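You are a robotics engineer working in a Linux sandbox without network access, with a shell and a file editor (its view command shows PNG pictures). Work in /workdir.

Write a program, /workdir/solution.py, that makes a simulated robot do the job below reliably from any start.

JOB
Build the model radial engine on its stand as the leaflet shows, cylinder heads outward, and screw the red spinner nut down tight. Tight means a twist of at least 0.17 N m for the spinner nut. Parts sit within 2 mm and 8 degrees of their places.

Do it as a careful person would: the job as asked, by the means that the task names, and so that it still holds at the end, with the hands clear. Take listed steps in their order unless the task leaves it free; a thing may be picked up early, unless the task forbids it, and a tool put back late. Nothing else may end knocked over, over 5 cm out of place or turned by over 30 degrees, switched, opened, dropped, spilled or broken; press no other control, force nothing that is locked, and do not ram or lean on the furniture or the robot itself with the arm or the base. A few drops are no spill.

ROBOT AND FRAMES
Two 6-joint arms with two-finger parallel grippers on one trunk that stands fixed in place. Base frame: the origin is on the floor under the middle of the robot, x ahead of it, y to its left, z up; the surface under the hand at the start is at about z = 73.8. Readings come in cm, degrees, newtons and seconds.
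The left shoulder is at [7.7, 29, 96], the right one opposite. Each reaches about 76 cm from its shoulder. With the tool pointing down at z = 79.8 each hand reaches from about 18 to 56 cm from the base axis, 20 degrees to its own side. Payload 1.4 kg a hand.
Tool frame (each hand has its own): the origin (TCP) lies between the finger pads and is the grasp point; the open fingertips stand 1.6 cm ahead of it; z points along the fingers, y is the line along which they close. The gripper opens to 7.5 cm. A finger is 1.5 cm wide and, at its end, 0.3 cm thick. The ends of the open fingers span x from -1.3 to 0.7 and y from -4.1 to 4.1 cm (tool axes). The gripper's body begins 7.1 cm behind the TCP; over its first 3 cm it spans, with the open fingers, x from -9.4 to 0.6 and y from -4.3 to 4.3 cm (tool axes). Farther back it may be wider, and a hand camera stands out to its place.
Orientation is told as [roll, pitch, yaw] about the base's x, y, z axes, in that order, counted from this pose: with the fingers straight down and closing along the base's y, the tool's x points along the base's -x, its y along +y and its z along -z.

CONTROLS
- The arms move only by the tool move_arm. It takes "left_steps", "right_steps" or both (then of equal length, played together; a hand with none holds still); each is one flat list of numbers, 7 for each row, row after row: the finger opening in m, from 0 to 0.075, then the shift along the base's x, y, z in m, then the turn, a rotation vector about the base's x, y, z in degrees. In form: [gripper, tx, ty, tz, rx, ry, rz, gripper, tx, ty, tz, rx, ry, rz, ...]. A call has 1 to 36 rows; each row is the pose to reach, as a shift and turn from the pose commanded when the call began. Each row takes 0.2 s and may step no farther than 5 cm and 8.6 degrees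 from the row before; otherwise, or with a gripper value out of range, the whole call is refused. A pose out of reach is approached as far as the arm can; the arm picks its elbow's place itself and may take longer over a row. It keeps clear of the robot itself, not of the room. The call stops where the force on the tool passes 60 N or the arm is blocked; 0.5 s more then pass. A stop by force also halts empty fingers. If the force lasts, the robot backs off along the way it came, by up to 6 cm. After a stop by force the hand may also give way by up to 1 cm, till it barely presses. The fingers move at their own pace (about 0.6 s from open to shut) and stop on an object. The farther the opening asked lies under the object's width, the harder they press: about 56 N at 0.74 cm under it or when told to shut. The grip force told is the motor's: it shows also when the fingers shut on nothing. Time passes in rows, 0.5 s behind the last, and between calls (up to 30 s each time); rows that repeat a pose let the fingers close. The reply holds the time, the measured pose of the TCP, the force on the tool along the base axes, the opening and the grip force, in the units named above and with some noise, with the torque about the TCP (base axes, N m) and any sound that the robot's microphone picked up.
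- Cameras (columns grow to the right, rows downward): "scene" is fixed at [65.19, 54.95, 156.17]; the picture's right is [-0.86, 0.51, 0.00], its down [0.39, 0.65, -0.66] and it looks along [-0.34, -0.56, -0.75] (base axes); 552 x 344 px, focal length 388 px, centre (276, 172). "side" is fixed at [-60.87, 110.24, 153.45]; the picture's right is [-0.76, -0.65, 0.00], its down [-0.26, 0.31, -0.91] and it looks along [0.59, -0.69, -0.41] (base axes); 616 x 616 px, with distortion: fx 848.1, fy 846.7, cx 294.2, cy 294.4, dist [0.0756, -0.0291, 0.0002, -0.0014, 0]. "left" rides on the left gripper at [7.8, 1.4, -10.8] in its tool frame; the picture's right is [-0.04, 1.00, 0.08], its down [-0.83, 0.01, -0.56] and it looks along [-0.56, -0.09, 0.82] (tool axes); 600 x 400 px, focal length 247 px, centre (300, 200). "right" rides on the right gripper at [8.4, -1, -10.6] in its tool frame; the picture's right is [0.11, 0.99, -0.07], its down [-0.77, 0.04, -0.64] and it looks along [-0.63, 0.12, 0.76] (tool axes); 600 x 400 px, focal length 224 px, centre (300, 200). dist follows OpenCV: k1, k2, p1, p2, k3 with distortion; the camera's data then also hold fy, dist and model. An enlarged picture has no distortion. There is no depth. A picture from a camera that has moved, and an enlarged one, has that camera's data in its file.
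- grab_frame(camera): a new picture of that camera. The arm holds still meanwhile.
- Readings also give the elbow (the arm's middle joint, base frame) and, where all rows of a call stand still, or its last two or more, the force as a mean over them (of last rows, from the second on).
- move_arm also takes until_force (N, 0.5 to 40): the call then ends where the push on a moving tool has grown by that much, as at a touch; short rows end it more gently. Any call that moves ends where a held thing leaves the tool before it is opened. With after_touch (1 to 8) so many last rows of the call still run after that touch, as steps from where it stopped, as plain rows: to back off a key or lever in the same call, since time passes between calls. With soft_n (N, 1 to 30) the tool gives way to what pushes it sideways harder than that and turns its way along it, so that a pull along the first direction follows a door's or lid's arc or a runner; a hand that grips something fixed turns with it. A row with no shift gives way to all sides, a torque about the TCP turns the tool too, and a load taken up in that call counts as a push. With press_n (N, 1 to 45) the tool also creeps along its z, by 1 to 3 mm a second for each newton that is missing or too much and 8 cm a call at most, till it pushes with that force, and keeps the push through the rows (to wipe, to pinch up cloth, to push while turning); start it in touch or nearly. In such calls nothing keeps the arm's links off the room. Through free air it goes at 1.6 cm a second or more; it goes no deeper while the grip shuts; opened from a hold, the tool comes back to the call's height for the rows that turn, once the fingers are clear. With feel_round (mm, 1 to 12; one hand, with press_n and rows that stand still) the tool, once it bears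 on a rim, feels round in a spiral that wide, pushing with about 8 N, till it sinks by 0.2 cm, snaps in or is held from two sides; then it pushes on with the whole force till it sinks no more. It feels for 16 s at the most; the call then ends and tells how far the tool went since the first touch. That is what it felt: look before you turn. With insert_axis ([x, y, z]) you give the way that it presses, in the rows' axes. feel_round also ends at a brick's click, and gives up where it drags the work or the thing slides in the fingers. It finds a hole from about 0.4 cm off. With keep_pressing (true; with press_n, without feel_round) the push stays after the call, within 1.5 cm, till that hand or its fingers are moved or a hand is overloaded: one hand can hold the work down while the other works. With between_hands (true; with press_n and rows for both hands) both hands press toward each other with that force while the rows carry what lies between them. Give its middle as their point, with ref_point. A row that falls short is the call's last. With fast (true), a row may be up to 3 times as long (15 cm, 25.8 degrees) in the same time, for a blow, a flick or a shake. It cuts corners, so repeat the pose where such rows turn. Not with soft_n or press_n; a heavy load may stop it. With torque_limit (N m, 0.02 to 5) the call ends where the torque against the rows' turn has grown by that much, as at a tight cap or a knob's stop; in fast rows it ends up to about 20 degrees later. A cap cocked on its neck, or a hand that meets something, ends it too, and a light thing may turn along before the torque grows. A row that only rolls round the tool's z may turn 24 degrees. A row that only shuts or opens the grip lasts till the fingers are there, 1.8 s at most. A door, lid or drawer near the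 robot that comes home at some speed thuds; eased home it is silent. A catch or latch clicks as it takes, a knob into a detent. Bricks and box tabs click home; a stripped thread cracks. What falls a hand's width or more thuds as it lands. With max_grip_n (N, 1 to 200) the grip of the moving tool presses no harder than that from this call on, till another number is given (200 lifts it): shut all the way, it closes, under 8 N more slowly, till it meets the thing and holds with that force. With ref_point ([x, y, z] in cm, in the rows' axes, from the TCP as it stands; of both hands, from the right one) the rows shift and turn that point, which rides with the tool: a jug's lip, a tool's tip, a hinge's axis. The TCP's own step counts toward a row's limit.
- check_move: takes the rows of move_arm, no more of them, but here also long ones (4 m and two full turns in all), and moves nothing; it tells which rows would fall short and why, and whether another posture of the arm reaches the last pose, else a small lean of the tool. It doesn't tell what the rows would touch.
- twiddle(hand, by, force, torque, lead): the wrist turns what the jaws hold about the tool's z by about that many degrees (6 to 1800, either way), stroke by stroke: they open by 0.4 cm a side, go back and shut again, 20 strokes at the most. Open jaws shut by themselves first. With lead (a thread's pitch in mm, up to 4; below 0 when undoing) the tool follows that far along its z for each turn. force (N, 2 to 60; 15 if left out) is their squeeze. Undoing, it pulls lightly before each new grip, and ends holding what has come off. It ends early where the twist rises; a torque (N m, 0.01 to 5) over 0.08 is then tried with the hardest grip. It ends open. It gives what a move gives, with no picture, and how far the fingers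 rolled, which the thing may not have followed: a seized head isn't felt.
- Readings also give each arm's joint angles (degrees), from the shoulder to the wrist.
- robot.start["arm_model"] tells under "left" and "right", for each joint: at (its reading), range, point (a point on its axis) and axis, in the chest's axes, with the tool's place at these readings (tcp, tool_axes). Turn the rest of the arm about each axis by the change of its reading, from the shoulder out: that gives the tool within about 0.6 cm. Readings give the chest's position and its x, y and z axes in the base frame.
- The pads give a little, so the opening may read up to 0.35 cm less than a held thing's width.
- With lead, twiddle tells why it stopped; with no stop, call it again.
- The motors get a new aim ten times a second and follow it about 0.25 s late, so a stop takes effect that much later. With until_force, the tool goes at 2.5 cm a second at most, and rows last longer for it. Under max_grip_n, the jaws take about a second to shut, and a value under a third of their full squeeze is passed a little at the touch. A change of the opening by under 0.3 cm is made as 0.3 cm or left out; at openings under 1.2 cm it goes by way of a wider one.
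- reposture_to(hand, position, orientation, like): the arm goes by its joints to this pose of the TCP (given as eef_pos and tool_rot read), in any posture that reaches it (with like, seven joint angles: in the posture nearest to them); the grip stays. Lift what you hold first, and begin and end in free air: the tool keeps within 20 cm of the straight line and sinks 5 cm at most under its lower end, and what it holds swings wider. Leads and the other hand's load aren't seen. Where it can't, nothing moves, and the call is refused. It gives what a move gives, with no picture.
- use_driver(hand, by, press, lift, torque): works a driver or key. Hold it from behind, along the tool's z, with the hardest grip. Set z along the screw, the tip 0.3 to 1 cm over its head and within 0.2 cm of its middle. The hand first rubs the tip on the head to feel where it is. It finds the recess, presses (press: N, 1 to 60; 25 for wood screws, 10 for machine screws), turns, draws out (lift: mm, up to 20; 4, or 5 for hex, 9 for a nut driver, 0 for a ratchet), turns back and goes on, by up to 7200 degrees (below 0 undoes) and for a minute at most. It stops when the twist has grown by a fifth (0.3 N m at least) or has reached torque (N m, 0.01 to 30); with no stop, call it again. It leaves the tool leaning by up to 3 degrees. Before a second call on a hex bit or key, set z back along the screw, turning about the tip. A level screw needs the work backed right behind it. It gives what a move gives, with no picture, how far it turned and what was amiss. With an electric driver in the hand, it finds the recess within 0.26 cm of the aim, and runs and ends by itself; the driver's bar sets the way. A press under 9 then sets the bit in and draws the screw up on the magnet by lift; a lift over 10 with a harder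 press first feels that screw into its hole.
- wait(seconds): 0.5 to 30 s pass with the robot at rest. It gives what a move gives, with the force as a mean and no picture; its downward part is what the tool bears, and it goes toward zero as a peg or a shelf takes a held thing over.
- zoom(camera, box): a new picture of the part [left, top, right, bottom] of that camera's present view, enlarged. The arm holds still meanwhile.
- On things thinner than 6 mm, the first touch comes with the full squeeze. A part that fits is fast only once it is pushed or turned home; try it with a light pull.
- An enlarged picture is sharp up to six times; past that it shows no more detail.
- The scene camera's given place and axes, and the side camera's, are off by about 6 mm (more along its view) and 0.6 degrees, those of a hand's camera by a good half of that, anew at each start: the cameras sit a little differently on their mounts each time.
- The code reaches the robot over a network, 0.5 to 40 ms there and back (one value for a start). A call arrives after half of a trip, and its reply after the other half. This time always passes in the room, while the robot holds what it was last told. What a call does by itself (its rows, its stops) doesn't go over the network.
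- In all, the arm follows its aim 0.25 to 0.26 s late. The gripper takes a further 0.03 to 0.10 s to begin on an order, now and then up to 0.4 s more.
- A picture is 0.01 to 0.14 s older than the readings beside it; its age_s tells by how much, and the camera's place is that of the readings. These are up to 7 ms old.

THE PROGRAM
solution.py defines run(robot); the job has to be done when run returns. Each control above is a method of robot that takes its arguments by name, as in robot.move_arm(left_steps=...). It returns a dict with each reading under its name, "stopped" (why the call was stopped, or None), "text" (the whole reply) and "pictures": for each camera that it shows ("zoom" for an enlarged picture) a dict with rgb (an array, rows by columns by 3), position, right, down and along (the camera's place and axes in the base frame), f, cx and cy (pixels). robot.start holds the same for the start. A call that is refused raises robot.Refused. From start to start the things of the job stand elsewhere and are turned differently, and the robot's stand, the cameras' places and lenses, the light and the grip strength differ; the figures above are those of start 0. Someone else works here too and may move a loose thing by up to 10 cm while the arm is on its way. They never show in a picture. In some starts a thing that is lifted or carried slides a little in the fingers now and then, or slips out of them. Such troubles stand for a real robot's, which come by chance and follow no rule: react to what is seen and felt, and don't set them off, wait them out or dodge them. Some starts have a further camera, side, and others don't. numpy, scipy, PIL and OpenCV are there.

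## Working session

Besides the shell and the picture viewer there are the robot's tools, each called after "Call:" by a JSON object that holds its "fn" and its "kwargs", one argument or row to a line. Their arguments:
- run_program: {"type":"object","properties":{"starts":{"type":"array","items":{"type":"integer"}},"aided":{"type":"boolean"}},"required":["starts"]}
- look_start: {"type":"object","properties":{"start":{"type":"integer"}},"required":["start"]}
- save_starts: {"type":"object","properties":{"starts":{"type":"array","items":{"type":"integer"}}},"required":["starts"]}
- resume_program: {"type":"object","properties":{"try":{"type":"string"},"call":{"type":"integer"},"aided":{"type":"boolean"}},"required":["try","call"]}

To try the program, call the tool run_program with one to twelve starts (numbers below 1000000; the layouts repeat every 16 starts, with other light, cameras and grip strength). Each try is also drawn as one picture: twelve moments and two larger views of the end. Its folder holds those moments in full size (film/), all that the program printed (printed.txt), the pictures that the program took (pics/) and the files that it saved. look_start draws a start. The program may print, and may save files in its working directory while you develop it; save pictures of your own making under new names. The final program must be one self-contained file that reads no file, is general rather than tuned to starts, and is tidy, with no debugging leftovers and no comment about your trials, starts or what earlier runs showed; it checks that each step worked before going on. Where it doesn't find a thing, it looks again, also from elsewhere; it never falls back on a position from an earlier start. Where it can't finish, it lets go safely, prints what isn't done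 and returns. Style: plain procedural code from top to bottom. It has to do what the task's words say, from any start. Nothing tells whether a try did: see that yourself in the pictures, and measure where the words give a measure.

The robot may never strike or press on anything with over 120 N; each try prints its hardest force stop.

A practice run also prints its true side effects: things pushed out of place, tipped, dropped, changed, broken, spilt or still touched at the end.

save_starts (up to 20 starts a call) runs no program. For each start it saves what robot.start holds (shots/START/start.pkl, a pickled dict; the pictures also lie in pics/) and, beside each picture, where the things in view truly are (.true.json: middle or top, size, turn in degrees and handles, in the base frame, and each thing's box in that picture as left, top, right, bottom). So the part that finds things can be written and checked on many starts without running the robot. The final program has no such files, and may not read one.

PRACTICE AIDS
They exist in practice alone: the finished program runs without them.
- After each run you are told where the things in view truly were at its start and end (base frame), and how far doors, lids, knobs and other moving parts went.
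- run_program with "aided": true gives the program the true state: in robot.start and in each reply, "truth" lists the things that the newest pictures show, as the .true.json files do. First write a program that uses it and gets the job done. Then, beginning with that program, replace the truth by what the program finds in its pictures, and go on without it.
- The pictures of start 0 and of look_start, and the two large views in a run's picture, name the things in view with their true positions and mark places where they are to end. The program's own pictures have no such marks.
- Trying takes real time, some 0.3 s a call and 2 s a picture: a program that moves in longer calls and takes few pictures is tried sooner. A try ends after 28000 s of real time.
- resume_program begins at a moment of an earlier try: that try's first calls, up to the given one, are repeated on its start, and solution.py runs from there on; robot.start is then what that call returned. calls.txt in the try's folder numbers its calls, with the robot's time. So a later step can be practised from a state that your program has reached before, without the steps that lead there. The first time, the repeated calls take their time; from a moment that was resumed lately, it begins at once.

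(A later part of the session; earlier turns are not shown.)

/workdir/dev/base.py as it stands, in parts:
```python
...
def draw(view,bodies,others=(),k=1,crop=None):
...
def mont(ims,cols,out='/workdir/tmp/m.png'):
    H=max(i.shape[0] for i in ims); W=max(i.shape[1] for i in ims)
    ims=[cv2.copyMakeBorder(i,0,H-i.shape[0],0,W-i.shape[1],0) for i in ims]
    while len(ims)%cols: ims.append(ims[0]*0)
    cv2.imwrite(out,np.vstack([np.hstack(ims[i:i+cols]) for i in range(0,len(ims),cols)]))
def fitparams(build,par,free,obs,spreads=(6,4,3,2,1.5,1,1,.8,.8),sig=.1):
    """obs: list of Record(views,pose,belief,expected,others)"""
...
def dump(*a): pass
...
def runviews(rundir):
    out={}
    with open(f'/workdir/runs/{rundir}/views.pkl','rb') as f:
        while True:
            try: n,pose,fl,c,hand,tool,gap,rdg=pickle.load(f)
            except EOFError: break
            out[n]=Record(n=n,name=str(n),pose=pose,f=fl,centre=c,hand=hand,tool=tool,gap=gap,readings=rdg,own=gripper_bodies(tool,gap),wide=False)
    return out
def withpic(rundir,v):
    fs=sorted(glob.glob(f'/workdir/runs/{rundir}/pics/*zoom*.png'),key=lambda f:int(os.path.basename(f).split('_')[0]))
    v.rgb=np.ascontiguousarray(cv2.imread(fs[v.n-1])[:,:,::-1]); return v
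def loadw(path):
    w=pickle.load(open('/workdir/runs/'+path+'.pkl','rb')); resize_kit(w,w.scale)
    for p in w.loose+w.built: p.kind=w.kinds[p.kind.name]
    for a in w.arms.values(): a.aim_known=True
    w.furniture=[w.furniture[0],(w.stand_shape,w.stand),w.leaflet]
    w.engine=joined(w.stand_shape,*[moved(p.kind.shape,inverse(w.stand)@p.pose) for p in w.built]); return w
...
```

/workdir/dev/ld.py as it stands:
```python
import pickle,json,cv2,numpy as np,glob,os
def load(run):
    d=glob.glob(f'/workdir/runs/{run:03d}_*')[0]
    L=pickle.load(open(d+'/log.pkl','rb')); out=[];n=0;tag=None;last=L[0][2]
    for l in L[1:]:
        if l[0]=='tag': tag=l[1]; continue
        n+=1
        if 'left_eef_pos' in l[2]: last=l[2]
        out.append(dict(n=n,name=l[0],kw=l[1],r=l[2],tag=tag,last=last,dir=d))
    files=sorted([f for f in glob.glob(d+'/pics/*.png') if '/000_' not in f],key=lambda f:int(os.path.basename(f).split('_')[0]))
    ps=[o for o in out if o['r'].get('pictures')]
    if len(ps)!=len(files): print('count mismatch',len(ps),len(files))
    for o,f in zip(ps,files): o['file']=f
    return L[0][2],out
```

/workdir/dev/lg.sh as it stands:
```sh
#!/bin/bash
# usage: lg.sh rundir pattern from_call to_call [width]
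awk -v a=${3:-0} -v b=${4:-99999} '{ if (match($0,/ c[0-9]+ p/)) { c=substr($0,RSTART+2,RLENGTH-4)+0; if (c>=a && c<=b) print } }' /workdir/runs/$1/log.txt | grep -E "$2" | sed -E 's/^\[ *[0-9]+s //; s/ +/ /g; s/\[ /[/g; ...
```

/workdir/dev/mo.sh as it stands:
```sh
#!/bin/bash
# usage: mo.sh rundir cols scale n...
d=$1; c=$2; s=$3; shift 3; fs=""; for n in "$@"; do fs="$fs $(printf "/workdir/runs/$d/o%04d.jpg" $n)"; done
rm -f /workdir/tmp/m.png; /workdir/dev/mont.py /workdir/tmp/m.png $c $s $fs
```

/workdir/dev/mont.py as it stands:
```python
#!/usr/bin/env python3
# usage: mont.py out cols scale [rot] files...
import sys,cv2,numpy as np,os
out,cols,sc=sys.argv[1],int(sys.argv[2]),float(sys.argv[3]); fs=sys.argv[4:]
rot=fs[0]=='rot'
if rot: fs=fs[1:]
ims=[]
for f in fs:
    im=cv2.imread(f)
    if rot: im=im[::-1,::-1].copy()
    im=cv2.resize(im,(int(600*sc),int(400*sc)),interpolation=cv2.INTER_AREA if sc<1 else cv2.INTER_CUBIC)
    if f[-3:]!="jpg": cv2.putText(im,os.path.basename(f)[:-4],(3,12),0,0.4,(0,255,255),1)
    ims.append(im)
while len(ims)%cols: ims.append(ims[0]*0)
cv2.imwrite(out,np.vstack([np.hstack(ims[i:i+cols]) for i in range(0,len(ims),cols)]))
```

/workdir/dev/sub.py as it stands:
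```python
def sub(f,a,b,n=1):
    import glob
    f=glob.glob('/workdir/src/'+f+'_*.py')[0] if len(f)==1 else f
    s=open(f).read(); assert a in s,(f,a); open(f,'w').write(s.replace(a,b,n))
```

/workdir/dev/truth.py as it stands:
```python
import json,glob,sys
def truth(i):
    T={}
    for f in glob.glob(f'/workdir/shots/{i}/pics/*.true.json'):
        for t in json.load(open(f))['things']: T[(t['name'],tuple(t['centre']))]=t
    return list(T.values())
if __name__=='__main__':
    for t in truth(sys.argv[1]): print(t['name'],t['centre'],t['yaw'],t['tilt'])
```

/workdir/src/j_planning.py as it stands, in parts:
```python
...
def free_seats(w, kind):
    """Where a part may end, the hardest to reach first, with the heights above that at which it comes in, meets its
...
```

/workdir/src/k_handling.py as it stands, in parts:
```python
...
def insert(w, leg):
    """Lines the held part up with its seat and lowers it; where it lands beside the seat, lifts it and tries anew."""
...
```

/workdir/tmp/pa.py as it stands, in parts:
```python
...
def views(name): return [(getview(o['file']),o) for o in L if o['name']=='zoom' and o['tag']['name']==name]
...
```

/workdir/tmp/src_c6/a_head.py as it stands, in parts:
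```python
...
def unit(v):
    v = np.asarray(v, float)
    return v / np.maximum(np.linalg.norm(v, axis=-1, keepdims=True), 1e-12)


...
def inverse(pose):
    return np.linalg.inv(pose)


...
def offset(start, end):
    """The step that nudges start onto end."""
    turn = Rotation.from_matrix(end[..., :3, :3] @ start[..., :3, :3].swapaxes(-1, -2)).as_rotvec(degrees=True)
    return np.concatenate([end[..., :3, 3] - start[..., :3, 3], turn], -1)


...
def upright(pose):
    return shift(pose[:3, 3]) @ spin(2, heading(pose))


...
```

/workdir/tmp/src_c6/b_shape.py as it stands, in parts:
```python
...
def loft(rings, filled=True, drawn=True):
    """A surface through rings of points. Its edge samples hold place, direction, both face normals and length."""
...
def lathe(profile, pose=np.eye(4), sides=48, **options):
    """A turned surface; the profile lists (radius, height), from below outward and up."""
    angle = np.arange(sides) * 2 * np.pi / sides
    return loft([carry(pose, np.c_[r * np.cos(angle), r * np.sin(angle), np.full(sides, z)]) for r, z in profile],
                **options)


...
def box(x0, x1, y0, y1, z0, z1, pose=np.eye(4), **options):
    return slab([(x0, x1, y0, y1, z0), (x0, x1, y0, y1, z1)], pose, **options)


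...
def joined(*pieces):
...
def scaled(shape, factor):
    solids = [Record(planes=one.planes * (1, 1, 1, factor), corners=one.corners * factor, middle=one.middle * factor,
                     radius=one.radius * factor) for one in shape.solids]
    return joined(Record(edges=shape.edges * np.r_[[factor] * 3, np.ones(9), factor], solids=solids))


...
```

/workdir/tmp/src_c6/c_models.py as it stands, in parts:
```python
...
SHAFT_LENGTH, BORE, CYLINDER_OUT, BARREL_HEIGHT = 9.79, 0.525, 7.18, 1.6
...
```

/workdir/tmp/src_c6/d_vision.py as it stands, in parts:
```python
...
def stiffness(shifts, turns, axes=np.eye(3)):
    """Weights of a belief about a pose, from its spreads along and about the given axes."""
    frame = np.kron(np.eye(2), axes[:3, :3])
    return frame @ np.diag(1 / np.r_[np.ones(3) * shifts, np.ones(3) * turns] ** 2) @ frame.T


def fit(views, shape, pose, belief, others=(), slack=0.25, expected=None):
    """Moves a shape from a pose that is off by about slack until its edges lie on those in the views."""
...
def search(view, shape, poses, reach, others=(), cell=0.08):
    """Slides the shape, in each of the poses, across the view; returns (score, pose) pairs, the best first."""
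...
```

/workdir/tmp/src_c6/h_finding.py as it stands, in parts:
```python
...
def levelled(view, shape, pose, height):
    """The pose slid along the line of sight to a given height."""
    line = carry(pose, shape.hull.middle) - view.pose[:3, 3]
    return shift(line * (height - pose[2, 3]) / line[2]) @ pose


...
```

View /workdir/tmp/m.png

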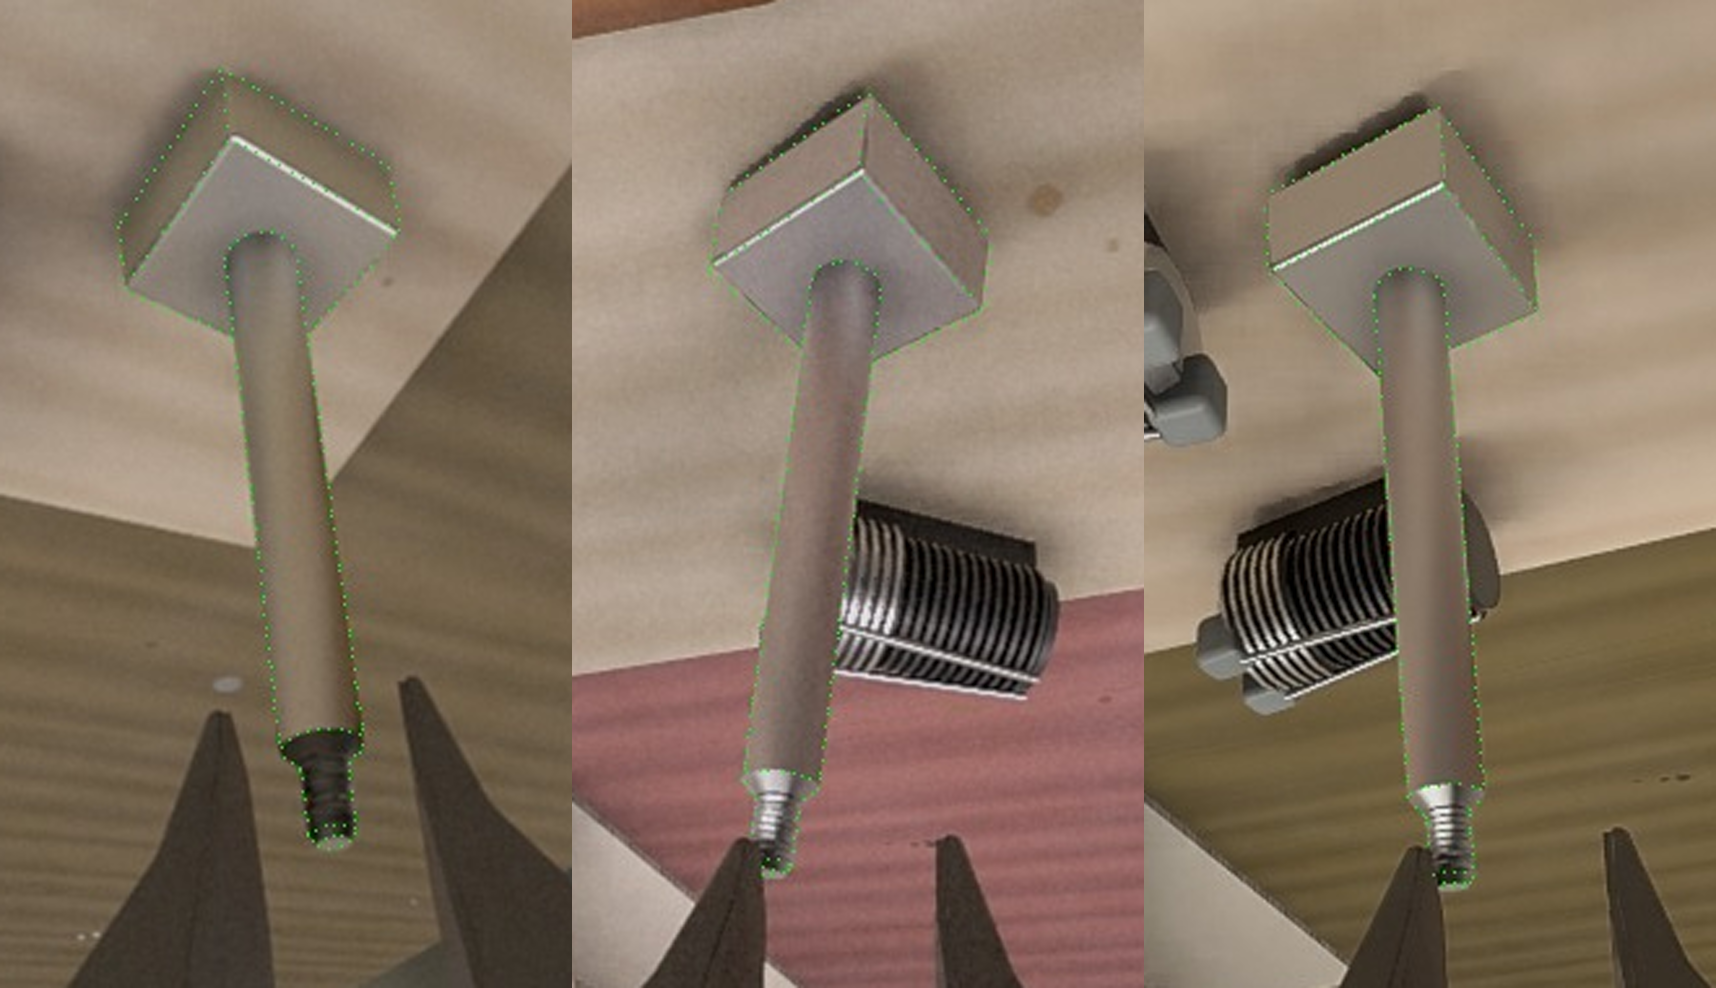

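```bash
cd /workdir && cat > tmp/cr2.py <<'EOF'
exec(open('/workdir/dev/base.py').read())
import re
def crank(a=1.39,h=1.2,b=0.05,r=.497,z1=8.6,z2=8.82,r2=.283,z3=9.69,r3=.2,L=9.79):
    def ring(a,c,z): return [(x*np.cos(t)-y*np.sin(t),x*np.sin(t)+y*np.cos(t),z) for t in np.arange(4)*np.pi/2 for x,y in ((a,-c),(a,c))]
    foot=loft([ring(0,0,0),ring(a-b,a-1.5*b,0),ring(a,a-b,b),ring(a,a-b,h-b),ring(a-b,a-1.5*b,h),ring(0,0,h)])
    return joined(foot,lathe([(0,h),(r,h),(r,z1),(r2,z2)]),lathe([(r2,z2),(r2,z3),(r3,L),(0,L)],sides=24))
obs=[]
for d in sorted(glob.glob('runs/02[456]_*/log.txt')):
    run=d.split('/')[1]; log=open(d).read()
    w=loadw(run+'/w'+re.search(r'checkpoint (\d+)',log)[1]); V=runviews(run); s=w.scale
    part=[p for p in w.loose if p.kind.name=='crankshaft'][0]
    def norm(v,pose,belief,others,tag):
        # work at nominal size: scale the world about the part's origin
        def sc(T): T=T.copy(); T[:3,3]=(T[:3,3]-pose[:3,3])/s; return T
        u=Record(rgb=v.rgb,pose=sc(v.pose),f=v.f,centre=v.centre,own=[(scaled(b,1/s),sc(T)) for b,T in v.own],smoothed={},name=run[4:]+tag)
        obs.append(Record(views=[u],pose=sc(pose),expected=sc(pose),belief=belief,others=[(scaled(b,1/s),sc(T)) for b,T in others]))
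    v=withpic(run,V[int(re.search(r'p(\d+)\] lying crank',log)[1])]); k=part.kind
    p0=upright(part.pose); p0=levelled(v,k.shape,search(v,k.shape,[p0],1.0)[0][1],w.stand[2,3])
    B=stiffness((1,1,.02),(.08,.08,5)); r=fit([v],k.shape,p0,B,[],.15)
    if r.support>.6: norm(v,r.pose,B,[],'L'); obs[-1].expected=upright(obs[-1].pose); obs[-1].expected[2,3]=(w.stand[2,3]-r.pose[2,3])/s
    m=re.search(r'p(\d+)\] RELEASED',log)
    if m:
        n=int(m[1]); v,v2=withpic(run,V[n-1]),withpic(run,V[n]); goal=free_seats(w,k)[0].pose
        e=fit([v,v2],w.engine,w.stand,stiffness(.3,.5),[(k.shape,goal)],.25); seat=e.pose@inverse(w.stand)@goal
        norm(v,seat,stiffness((.03,.03,.01),(.1,.1,1)),[(w.engine,e.pose)],'R')
pickle.dump(obs,open('tmp/crobs.pkl','wb'))
par=dict(a=1.39,h=1.2,b=0.05,r=.497,z1=8.6,z2=8.82,r2=.283,z3=9.69,r3=.2,L=9.79)
for tag in ('L','R',''):
    o=[Record(**vars(x)) for x in obs if x.views[0].name.endswith(tag)]
    p=fitparams(crank,par,list(par),o,spreads=(3,2,1.5,1,1,.8,.8,.7))
sh=crank(**p)
mont([draw(x.views[0],[(sh,x.pose)],x.others,2.4,(500,960)) for x in o[0:40:11]],4)
EOF
python3 tmp/cr2.py
```

```text
a=1.361,h=1.167,b=0.001,r=0.490,z1=8.616,z2=8.746,r2=0.235,z3=9.813,r3=0.200,L=9.790
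sd z2:0.034 r3:0.100 L:0.100
a=1.390,h=1.200,b=0.050,r=0.494,z1=8.603,z2=8.811,r2=0.257,z3=9.804,r3=0.199,L=9.812
sd a:0.100 h:0.100 b:0.100 z2:0.018 r3:0.099 L:0.032
a=1.366,h=1.149,b=0.001,r=0.492,z1=8.605,z2=8.808,r2=0.251,z3=9.803,r3=0.194,L=9.814
sd z2:0.014 r3:0.097 L:0.050
```

View /workdir/tmp/m.png

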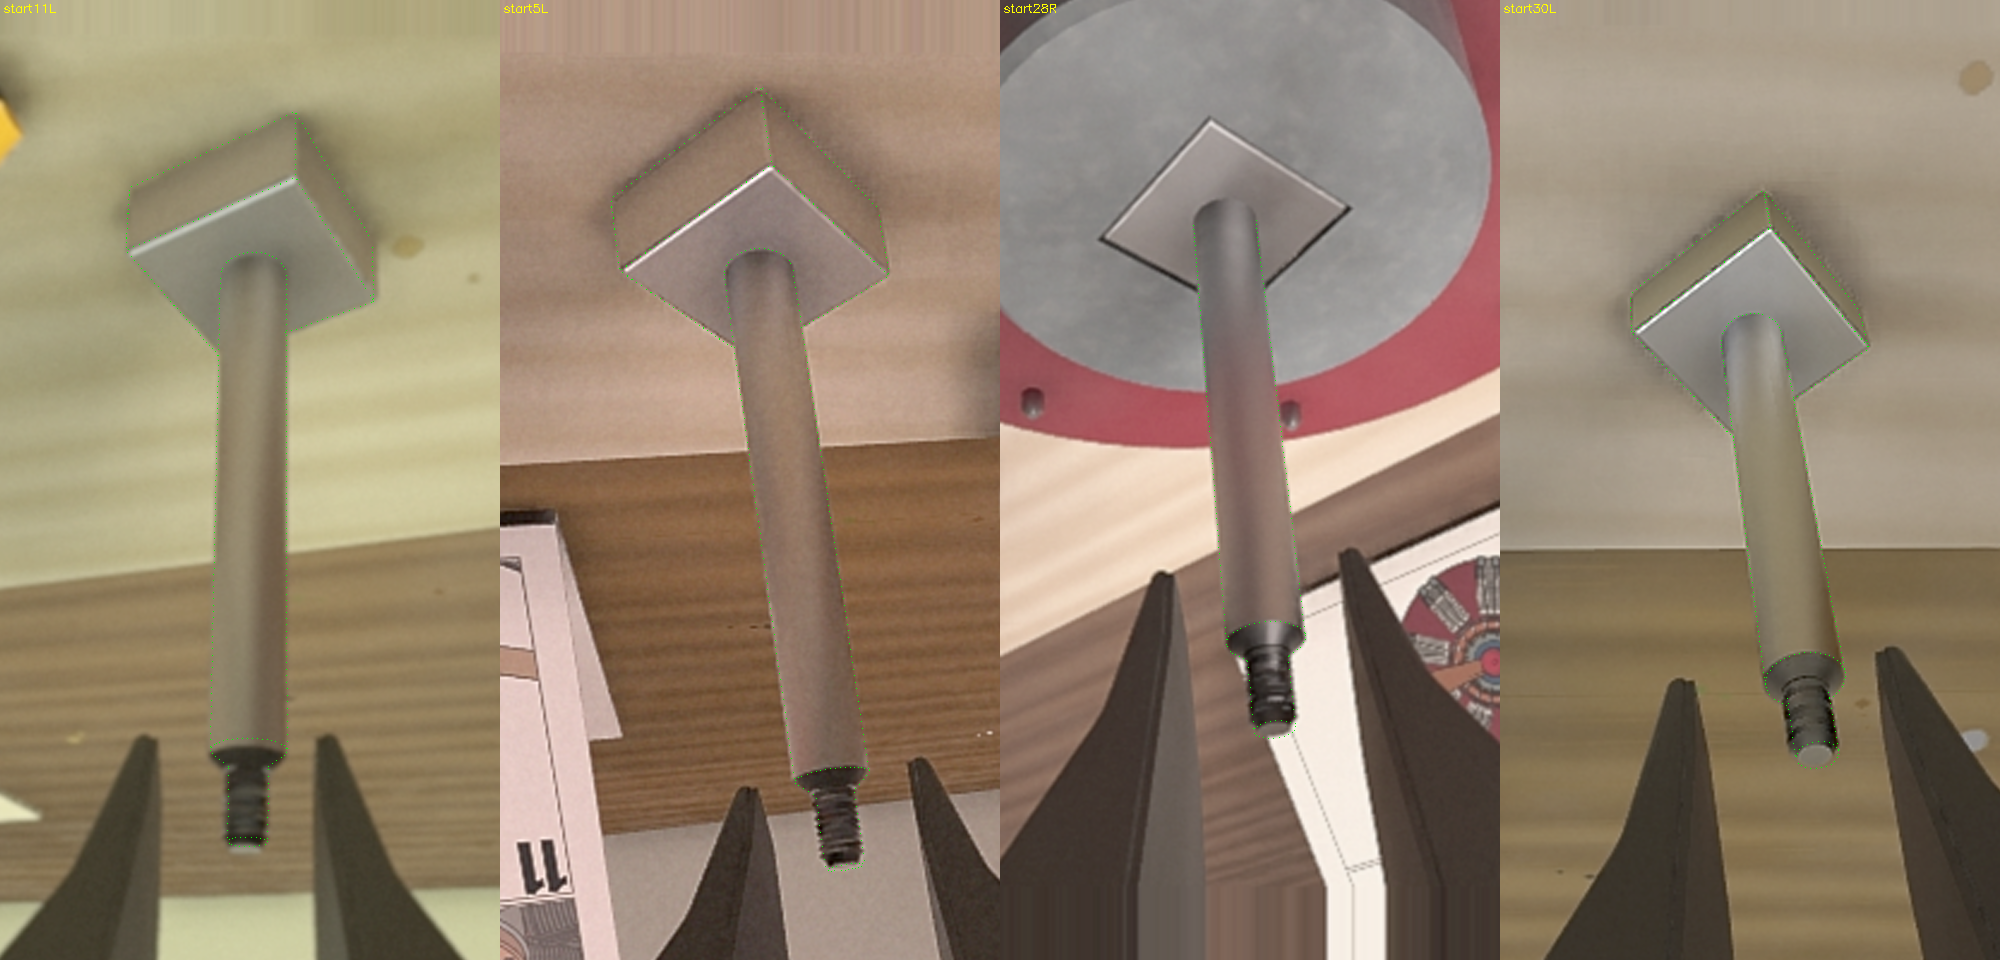

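```bash
cd /workdir && cat > tmp/cr3.py <<'EOF'
exec(open('/workdir/dev/base.py').read())
import re
def crank(a=1.39,h=1.2,z0=0,r=.497,z1=8.6,z2=8.82,r2=.283,z3=9.69,r3=.2,L=9.79):
    return joined(box(-a,a,-a,a,z0,h),lathe([(0,1.2),(r,1.2),(r,z1),(r2,z2)]),lathe([(r2,z2),(r2,z3),(r3,L),(0,L)],sides=24))
M=[crank(),crank(1.365,1.17,0,.492,8.605,8.81,.252,9.77,.21,9.8),crank(1.375,1.18,0.02,.494,8.605,8.81,.252,9.77,.21,9.8)]
R=[]; obs=[]
for d in sorted(glob.glob('runs/02[456]_*/log.txt')):
    run=d.split('/')[1]; log=open(d).read()
    m=re.search(r'p(\d+)\] RELEASED',log)
    if not m: continue
    w=loadw(run+'/w'+re.search(r'checkpoint (\d+)',log)[1]); V=runviews(run); s=w.scale; k=w.kinds['crankshaft']
    n=int(m[1])-2; v,v2=withpic(run,V[n-1]),withpic(run,V[n]); goal=free_seats(w,k)[0].pose
    e=fit([v,v2],w.engine,w.stand,stiffness(.3,.5),[(k.shape,goal)],.25); seat=e.pose@inverse(w.stand)@goal
    ih=inverse(v.tool)@seat; row=[]
    held=[int(x) for x in re.findall(r'p(\d+)\] held',log[log.rfind('shut',0,m.start()):m.start()])]
    for h in (held[0],held[-2]):
        u=withpic(run,V[h]); pose=u.tool@ih; line=unit(pose[:3,3]-u.pose[:3,3])
        for sh in M:
            r=fit([u],scaled(sh,s),pose,stiffness((0.3, 0.06, 0.3), (3, 6, 2), u.tool),[(w.engine,w.stand)],.12)
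            row+=[offset(pose,r.pose)[:3]@line,r.support]
    R.append(row); print(run,f'{s:.2f}',np.round(row,2))
R=np.array(R); print(R.mean(0)); print(R.std(0))
EOF
python3 tmp/cr3.py
```

```text
024_start11 0.96 [-0.11  0.7  -0.06  0.78 -0.07  0.77 -0.15  0.68 -0.1   0.76 -0.14  0.73]
024_start13 1.05 [ 0.36  0.75 -0.08  0.78  0.09  0.77 -0.2   0.69 -0.18  0.72 -0.18  0.71]
024_start14 0.93 [ 0.09  0.79 -0.    0.79  0.03  0.78  0.04  0.83 -0.01  0.82  0.02  0.8 ]
024_start15 0.96 [-0.16  0.76 -0.18  0.79 -0.17  0.8  -0.12  0.79 -0.16  0.82 -0.17  0.82]
024_start2 1.00 [ 0.12  0.77 -0.06  0.78 -0.02  0.78  0.06  0.81 -0.04  0.83 -0.01  0.82]
024_start3 1.02 [ 0.2   0.73  0.05  0.76  0.06  0.76  0.14  0.72  0.04  0.77 -0.    0.77]
024_start5 1.02 [ 0.08  0.76 -0.05  0.81 -0.06  0.82 -0.19  0.8  -0.1   0.82 -0.12  0.83]
024_start6 1.05 [-0.09  0.81 -0.03  0.85 -0.05  0.85 -0.14  0.8  -0.05  0.83 -0.08  0.83]
025_start17 1.06 [ 0.31  0.78 -0.05  0.8  -0.06  0.8   0.1   0.77 -0.08  0.8  -0.08  0.8 ]
025_start23 1.01 [ 0.18  0.74  0.1   0.74  0.12  0.75  0.07  0.79 -0.03  0.8  -0.01  0.79]
025_start24 1.01 [ 0.03  0.76 -0.01  0.78 -0.01  0.78  0.02  0.76 -0.03  0.78 -0.02  0.8 ]
025_start28 1.01 [ 0.12  0.78  0.02  0.81  0.06  0.82  0.09  0.77 -0.03  0.78 -0.01  0.78]
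025_start30 0.93 [ 0.11  0.83 -0.09  0.84 -0.05  0.83  0.02  0.78 -0.04  0.78 -0.01  0.78]
025_start32 0.94 [ 0.07  0.74  0.04  0.77  0.06  0.77  0.04  0.75 -0.05  0.76 -0.03  0.76]
025_start47 0.96 [-0.02  0.78 -0.04  0.83 -0.04  0.82 -0.01  0.78 -0.06  0.81 -0.07  0.83]
026_start11 0.96 [ 0.31  0.74 -0.07  0.8  -0.08  0.79  0.07  0.73 -0.1   0.79 -0.12  0.78]
026_start24 1.01 [ 0.05  0.79  0.    0.81  0.    0.81  0.02  0.76 -0.07  0.77 -0.02  0.77]
026_start30 0.93 [ 0.1   0.81 -0.09  0.82 -0.06  0.81  0.02  0.83 -0.05  0.84 -0.03  0.83]
026_start52 0.99 [ 0.18  0.83 -0.    0.84  0.02  0.84  0.1   0.8  -0.04  0.82 -0.03  0.81]
026_start58 1.00 [ 0.03  0.78 -0.01  0.82 -0.02  0.82 -0.01  0.81 -0.05  0.85 -0.05  0.84]
026_start60 1.01 [ 0.07  0.78  0.02  0.81  0.03  0.8   0.05  0.79 -0.04  0.8  -0.03  0.81]
[ 0.097  0.773 -0.028  0.8   -0.011  0.798  0.     0.773 -0.06   0.797 -0.057  0.794]
[0.13  0.032 0.058 0.028 0.067 0.026 0.099 0.041 0.047 0.031 0.056 0.034]
```

```bash
cd /workdir && python3 - <<'EOF'
import sys; sys.path.insert(0,'dev')
from sub import sub
sub('c','''    return joined(box(-1.39, 1.39, -1.39, 1.39, 0, 1.2), lathe([(0, 1.2), (0.497, 1.2), (0.497, 8.6), (0.283, 8.82)]),
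                  lathe([(0.283, 8.82), (0.283, 9.69), (0.2, SHAFT_LENGTH), (0, SHAFT_LENGTH)], sides=24))''','''    return joined(box(-1.365, 1.365, -1.365, 1.365, 0, 1.17),
                  lathe([(0, 1.2), (0.492, 1.2), (0.492, 8.605), (0.252, 8.81)]),
                  lathe([(0.252, 8.81), (0.252, 9.77), (0.21, SHAFT_LENGTH), (0, SHAFT_LENGTH)], sides=24))''')
sub('c','9.79, 0.525','9.8, 0.525')
EOF
cat > dev/stat.py <<'EOF'
import re,sys,glob,collections,numpy as np
S=collections.defaultdict(lambda: collections.defaultdict(list))
for d in sorted(sum([glob.glob(f'/workdir/runs/{a}*/log.txt') for a in sys.argv[1:]],[])):
    kind=None; downs=0; last=None; first=False
    for l in open(d):
        if m:=re.search(r'\] plan ([a-z ]+?) \d',l): kind=m[1]; downs=0; last=None
        if kind is None: continue
        if m:=re.search(r'lying [a-z ]+ ([\d.]+) .*lean (\S+) z (\S+)',l): S[kind]['ly'].append(float(m[1])); S[kind]['z'].append(float(m[3]))
        if ' shut ' in l: first=True
        if m:=re.search(r'\] held \[(.*?)\] \d+ \[(.*?)\]',l):
            S[kind]['held'].append(max(map(float,m[1].split())))
            if first: S[kind]['h0'].append(list(map(float,m[2].split()))); first=False
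        if '] down ' in l: downs+=1
        if m:=re.search(r'sits\? .*\[(.*)\] along (\S+) across (\S+)',l): last=(float(m[2]),float(m[3]),float(m[1].split()[2]))
        if (m:=re.search(r'RELEASED (\S+)',l)) and last and downs: S[kind]['n'].append(downs); S[kind]['al'].append(last); S[kind]['rel'].append(float(m[1])); downs=0
np.set_printoptions(precision=2,suppress=True)
for k,s in S.items():
    z=np.array(s['z']); z=z[abs(z)<.4]; h0=np.array(s['h0'])
    print(f"{k:13} tries {np.bincount(s['n'] or [0])[1:]} lying {np.median(s['ly']):.2f} z {z.mean():.2f}±{z.std():.2f} held {np.median(s['held']):.2f}/{np.percentile(s['held'],3):.2f} first {np.median(h0,0)[[0,2,4]]} sd {h0.std(0)[[0,2,4]]}", f"seated {np.mean(s['al'],0)} sd {np.std(s['al'],0)} rel {np.median(s['rel']):.2f}" if s['al'] else '')
EOF
python3 dev/stat.py 024 025 026; sh dev/lg.sh 026_start11 'plan|NOT|BAD|FAILED|down [3-7]|LOOK|REVIEWED|NO PLAN|NUT .* ' 0 1250 150 | grep -v 'NUT' | head -90
```

```text
crankshaft    tries [17  3  1] lying 0.77 z -0.06±0.13 held 0.74/0.64 first [-0.03 -0.01  1.46] sd [0.16 0.23 1.96] seated [ 0.07  0.05 -0.02] sd [0.11 0.04 0.08] rel 0.82
cylinder      tries [123  37  18   5   2   1   0   1   0   0   0   1] lying 0.81 z 0.16±0.13 held 0.77/0.65 first [ 0.02  0.02 -0.01] sd [0.06 0.06 0.54] seated [-0.11  0.04  0.07] sd [0.06 0.03 0.03] rel 0.80
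brass gear    tries [20] lying 0.71 z 0.19±0.13 held 0.71/0.62 first [-0.01  0.07 -0.07] sd [0.08 0.08 0.5 ] seated [ 0.06  0.1  -0.02] sd [0.16 0.05 0.11] rel 0.67
ignition ring tries [14  4  2] lying 0.90 z 0.10±0.07 held 0.87/0.75 first [-0.21 -0.11 -0.05] sd [0.13 0.09 0.28] seated [-0.04  0.12  0.9 ] sd [0.09 0.05 0.19] rel 0.88
gear cover    tries [20] lying 0.88 z 0.21±0.08 held 0.85/0.73 first [ 0.04  0.03 -0.06] sd [0.05 0.04 0.44] seated [-0.05  0.05  0.06] sd [0.07 0.02 0.06] rel 0.90
steel gear    tries [19  1] lying 0.67 z 0.17±0.08 held 0.62/0.55 first [-0.01  0.03  1.53] sd [0.1  0.08 1.5 ] seated [0.02 0.05 0.03] sd [0.11 0.02 0.07] rel 0.67
nose case     tries [19] lying 0.92 z 0.23±0.09 held 0.87/0.78 first [-0.01  0.04  0.14] sd [0.06 0.05 0.33] seated [0.01 0.06 0.03] sd [0.05 0.02 0.02] rel 0.84
spacer        tries [19] lying 0.92 z 0.10±0.06 held 0.85/0.73 first [0.01 0.   0.03] sd [0.06 0.05 0.51] seated [0.02 0.06 0.03] sd [0.09 0.03 0.06] rel 0.80
propeller     tries [19] lying 0.88 z -0.00±0.16 held 0.82/0.76 first [-0.01 -0.07 -0.43] sd [0.08 0.1  0.34] seated [-0.01  0.09  0.05] sd [0.06 0.03 0.04] rel 0.83
spinner nut   tries [] lying 0.85 z 0.03±0.11 held 0.86/0.80 first [ 0.01  0.   -1.02] sd [0.05 0.06 0.84] 
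c72 p54] plan crankshaft 2 [59.87 39.65] [('l', 1.3, 37), ('l', 1.5, 37)] 
c94 p64] plan cylinder 54 [40.58 -3.38] [('r', 2.6, 40), ('r', 4.1, 40)] 
c115 p74] plan cylinder 25 [49.17 -32.9] [('r', 0.3, 7), ('r', 0.2, 7), ('l', 1.6, 38), ('l', 2.6, 38)] 
c129 p77] plan cylinder 8 [41.63 -8.55] [('l', 1.6, 38), ('l', 2.6, 38)] 
c151 p87] plan cylinder 14 [44.66 20.22] [('l', 0.2, 7), ('l', 0.5, 7), ('r', 1.8, 21), ('r', 2.8, 21)] 
c164 p90] plan cylinder 2 [41.63 -8.55] [('r', 1.8, 21), ('r', 2.8, 21)] 
c168 p91] NOT THERE
c168 p91] LOOK AGAIN
c270 p175] plan cylinder 2 [45.98 -14.93] [('r', 2.0, 21), ('r', 2.8, 21)] 
c294 p185] plan cylinder 20 [47.97 31.45] [('l', 0.2, 0), ('l', 0.4, 0), ('l', 1.1, 26), ('l', 2.6, 26)] 
c310 p188] plan cylinder 10 [41.92 18.45] [('l', 1.1, 26), ('l', 2.6, 26)] 
c332 p198] plan cylinder 2 [56.42 -10.72] [('r', 1.0, 30), ('r', 1.3, 30)] 
c369 p216] down 3 [0.03 0.18 0.6 1.18 -0.15 0.25] [2.5, -0.3, 7.4]
c375 p220] down 4 [0.36 -0.06 0.53 0.22 -0.75 -0.36] [2.6, -0.3, 7.7]
c381 p224] down 5 [0.08 0.04 0.54 0.44 -0.42 -0.29] [-1.0, -0.5, 6.1]
c387 p228] down 6 [0.09 -0.1 0.45 0.13 -0.17 -0.3] [2.6, -0.9, 7.5]
c393 p232] down 7 [-0.04 -0.19 -0.01 -0.07 -0.68 -0.33] [-5.5, -2.7, 3.6]
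c399 p236] plan cylinder 18 [63.75 27.95] [('l', 1.2, 30), ('l', 1.1, 30)] 
c428 p250] plan cylinder 54 [64.05 -20.16] [('r', 1.8, 33), ('r', 1.1, 33)] 
c462 p268] down 3 [-0.01 0.12 0.54 0.2 -0.22 -0.09] [-3.0, -2.8, 8.8]
c468 p272] down 4 [-0.17 -0.12 -0.05 -0.6 0.22 -0.02] [-1.1, -1.6, 6.1]
c474 p276] plan cylinder 134 [43.77 10.31] [('l', 3.2, 14), ('l', 0.7, 14)] 
c501 p290] plan cylinder 2 [43.74 10.12] [('l', 0.3, 14), ('l', 0.6, 14)] 
c503 p291] NOT THERE
c503 p291] LOOK AGAIN
c604 p375] plan cylinder 4 [38.5 11.08] [('l', 0.3, 14), ('l', 0.6, 14)] 
c638 p393] down 3 [0.15 -0.11 0.53 -0.15 -0.22 0.07] [1.2, -0.2, 5.3]
c644 p397] down 4 [0.09 -0.11 0.53 -0.16 -0.13 0.05] [3.5, -1.7, 7.6]
c650 p401] down 5 [0.13 -0.11 0.57 -0.25 -0.66 -0.14] [3.7, 0.3, 7.5]
c656 p405] down 6 [0.12 -0.08 0.53 -0.14 -0.26 0.14] [-1.5, 1.5, 4.0]
c662 p409] down 7 [-0.03 -0.03 0.55 -0.21 0.15 0.22] [1.7, -0.6, 8.3]
c664 p411] INSERT FAILED
c690 p427] down 3 [-0.05 0.13 0.01 0.02 -0.43 -0.23] [-0.5, -1.0, 3.2]
c696 p431] plan brass gear 2 [38.08 28.72] [('l', 1.3, 37), ('l', 1.5, 37)] 
c723 p443] REVIEWED 0.55 1524
c727 p445] REVIEWED 0.75 241
c727 p445] plan ignition ring 17 [61.08 -34.48] [('r', 1.8, 45), ('r', 2.1, 44)] 
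c797 p477] plan gear cover 2 [38.41 -17.91] [('l', 1.4, 37), ('l', 1.5, 37)] 
c822 p487] plan steel gear 2 [42.59 -27.75] [('r', 1.3, 37), ('r', 2.2, 37)] 
c845 p497] plan nose case 2 [48.71 -25.03] [('r', 1.2, 37), ('r', 2.1, 37)] 
c867 p507] plan spacer 2 [47.35 40.66] [('l', 1.2, 37), ('l', 1.5, 37)] 
c889 p517] plan propeller 2 [56.62 26.43] [('l', 1.9, 37), ('l', 2.3, 37)] 
c913 p529] REVIEWED 0.77 218
c913 p529] plan spinner nut 2 [53.41 -21.98] [('r', 1.7, 45), ('r', 6.2, 44)] 
c1146 p593] LOOK AGAIN
c1248 p677] NO PLAN
c1248 p677] LOOK AGAIN
```

```bash
cd /workdir && cat > tmp/zb.py <<'EOF'
import re,sys,glob,collections,numpy as np
D=collections.defaultdict(list)
for d in sorted(glob.glob('/workdir/runs/02[456]*/log.txt')):
    for l in open(d):
        if m:=re.search(r"\] plan ([a-z ]+?) \d+ \[(.*?)\] \[\('(.)', \S+ (\d+)",l): p=list(map(float,m[2].split())); side=1 if m[3]=='l' else -1; tilt=int(m[4])
        if m:=re.search(r'lying ([a-z ]+) ([\d.]+) .*lean (\S+) z (\S+)',l):
            if float(m[2])>.6 and float(m[3])<4: D[m[1]].append((np.hypot(p[0]-6,p[1]-30*side),float(m[4]),float(m[3])))
for k,v in D.items():
    v=np.array(v); t=v[v[:,1]<-.45]; v=v[abs(v[:,1])<.45]
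    print(f'{k:14}',*[f'{a}:{v[s,1].mean():.2f}({s.sum()})' for a in range(10,70,8) if (s:=(v[:,0]>=a)&(v[:,0]<a+8)).any()],f'lean {np.median(v[:,2]):.1f}','table',np.round(t[:,1],2))
EOF
python3 tmp/zb.py; sh dev/mo.sh 026_start11 3 1 276 290 427 477 529 593
```

```text
crankshaft     34:-0.13(5) 42:-0.12(10) 50:-0.09(9) lean 1.4 table []
cylinder       18:0.29(19) 26:0.22(28) 34:0.21(60) 42:0.14(42) 50:0.12(36) 58:0.13(15) lean 1.2 table [-0.87 -0.79 -0.7  -0.85 -0.68 -0.51]
brass gear     18:0.28(5) 26:0.24(6) 34:0.10(1) 42:0.09(4) 50:0.25(1) lean 0.7 table []
ignition ring  26:0.21(1) 34:0.06(9) 42:0.14(8) 50:0.07(3) lean 0.4 table []
gear cover     18:0.26(3) 26:0.24(7) 34:0.07(2) 42:0.32(1) lean 0.8 table []
nose case      10:0.32(4) 18:0.20(2) 26:0.23(6) 34:0.24(3) 42:0.11(3) 50:0.18(2) lean 0.3 table [-0.53]
spacer         26:0.11(7) 34:0.09(6) 42:0.09(5) lean 0.4 table []
propeller      34:-0.02(7) 42:-0.11(6) 50:0.11(7) lean 0.3 table []
spinner nut    10:0.19(1) 26:0.09(1) 34:0.08(3) 42:0.04(6) 50:-0.06(6) 58:0.08(1) lean 1.4 table [-0.46]
steel gear     18:0.23(1) 26:0.13(8) 34:0.15(4) lean 0.9 table [-0.88 -0.77 -0.64]
```

View /workdir/tmp/m.png

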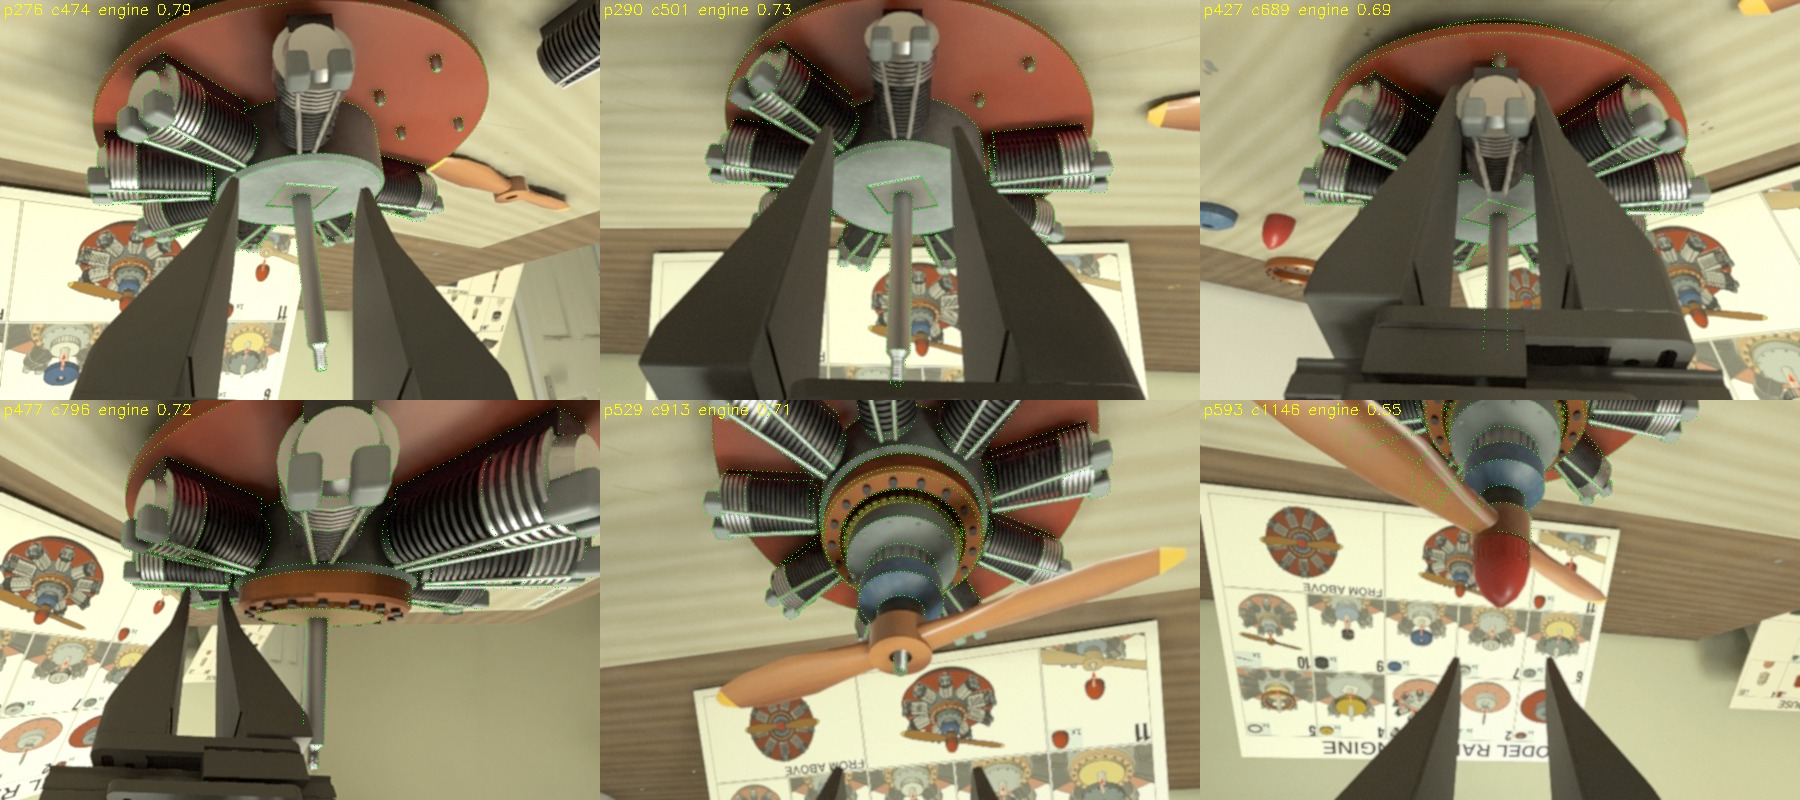

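```bash
cd /workdir && sh dev/lg.sh 026_start11 '.' 474 503 150; sh dev/lg.sh 026_start11 'engine|tight|found|lying|shut|rel' 604 622 250;  sh dev/mo.sh 026_start11 3 1 287 289 380 382 411 415
```

```text
c474 p276] engine 0.79 3915 [-0. 0.02 0.08 0.01 -0.12 -0.41] 
c474 p276] RELEASED 0.73 1923
c474 p276] sits? cylinder [-0.06 -0.12 0.09 -0.01 -0.04 -0.] along -0.16 across 0.04
c474 p276] ==== checkpoint 474 built 8
c474 p276] plan cylinder 134 [43.77 10.31] [('l', 3.2, 14), ('l', 0.7, 14)] 
c477 p277] lying cylinder 0.72 [-0.4 -0.25 0.22 1.14 0.34 0.41] lean 1.19 z 0.22
c479 p277] at [-0.07 -0.09 0.09 -0.11 -0.01 -0.01]
c480 p277] shut 2.54 2.67 [-0.07 -0.08 0.09 -0.11 -0.01 -0.01]
c482 p278] held [0.69] 2233 [0.07 0.03 0.01 -1.05 -0.03 0.41] gap 2.54 
c484 p279] held [0.71] 2239 [0.06 0.02 -0.05 -0.49 0.17 0.23] gap 2.54 
c485 p280] engine 0.71 3420 [-0.15 -0.05 -0.02 -0.46 0.07 -0.14] 
c487 p281] held [0.69] 2246 [0.02 -0.01 -0.02 0.45 0.1 -0.03] gap 2.54 
c488 p282] engine 0.72 2976 [-0.17 0. -0.02 -0.48 0.08 -0.04] 
c488 p282] rel [0.09 -0.22 1.35 -0.62 -0.02 -0.36]
c489 p282] down 0 [0.04 -0.16 0.58 -0.16 -0.17 0.11] [2.1, -0.8, 6.9]
c490 p283] held [0.68] 2240 [0.01 -0.01 -0.01 0.3 0.04 0.02] gap 2.54 
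c491 p284] engine 0.71 2824 [-0.22 -0.11 -0.08 -0.6 0.05 -0.32] 
c491 p284] sits? cylinder [0.07 -0.1 0.65 -0.31 -0.08 0.3] along -0.31 across 0.59
c493 p285] held [0.66] 2238 [0. -0. -0. 0.05 0.01 -0.04] gap 2.54 
c494 p286] engine 0.72 2694 [-0.18 -0.11 0.02 -0.66 -0.08 -0.41] 
c494 p286] rel [-0.19 0.05 0.5 0.03 0.46 0.21]
c495 p286] down 1 [-0.15 -0.05 0.02 0.01 -0.04 0.1] [-2.7, 2.6, 3.5]
c496 p287] held [0.67] 2232 [-0.02 0.01 0.01 -0.26 -0.1 0.05] gap 2.54 
c497 p288] engine 0.72 2568 [-0.22 -0.12 -0.07 -0.68 -0.09 -0.5] 
c497 p288] sits? cylinder [-0.09 -0.04 0.1 0.3 -0.15 0.21] along -0.13 across 0.06
c501 p290] engine 0.73 3497 [-0.04 0.05 0.04 -0.34 -0.06 0.14] 
c501 p290] RELEASED 0.7 2084
c501 p290] sits? cylinder [-0.1 -0.06 0.11 -1.43 0.32 -0.02] along -0.14 across 0.07
c501 p290] ==== checkpoint 501 built 9
c501 p290] plan cylinder 2 [43.74 10.12] [('l', 0.3, 14), ('l', 0.6, 14)] 
c503 p291] lying cylinder 0.18 [5.15 -2.8 0.16 -5.46 -6.41 43.63] lean 8.22 z 0.16
c503 p291] NOT THERE
c503 p291] ==== checkpoint 503 built 9
c503 p291] LOOK AGAIN
c604 p375] found [('cylinder', [38.5, 11.1, 74.0], 0, 0.78), ('brass gear', [38.1, 28.7, 74.0], 0, 0.73), ('steel gear', [42.6, -27.8, 74.0], 0, 0.68)]
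c607 p376] lying cylinder 0.74 [-0.38 -0.3 0.29 -0.02 -0.35 -0.21] lean 0.36 z 0.29
c611 p376] shut 2.56 2.67 [0.01 0.04 -0.09 -0.12 -0.01 -0.07]
c616 p379] engine 0.71 3893 [-0.16 0.08 -0.11 -0.09 0.04 0.46] 
c619 p381] engine 0.7 3459 [-0.18 0.06 -0.05 -0.07 -0.1 0.63] 
c619 p381] rel [0.15 0.03 1.36 0.06 -0.33 -0.56]
c622 p383] engine 0.68 3306 [-0.18 -0.04 -0.1 -0.13 -0.1 0.59] 
```

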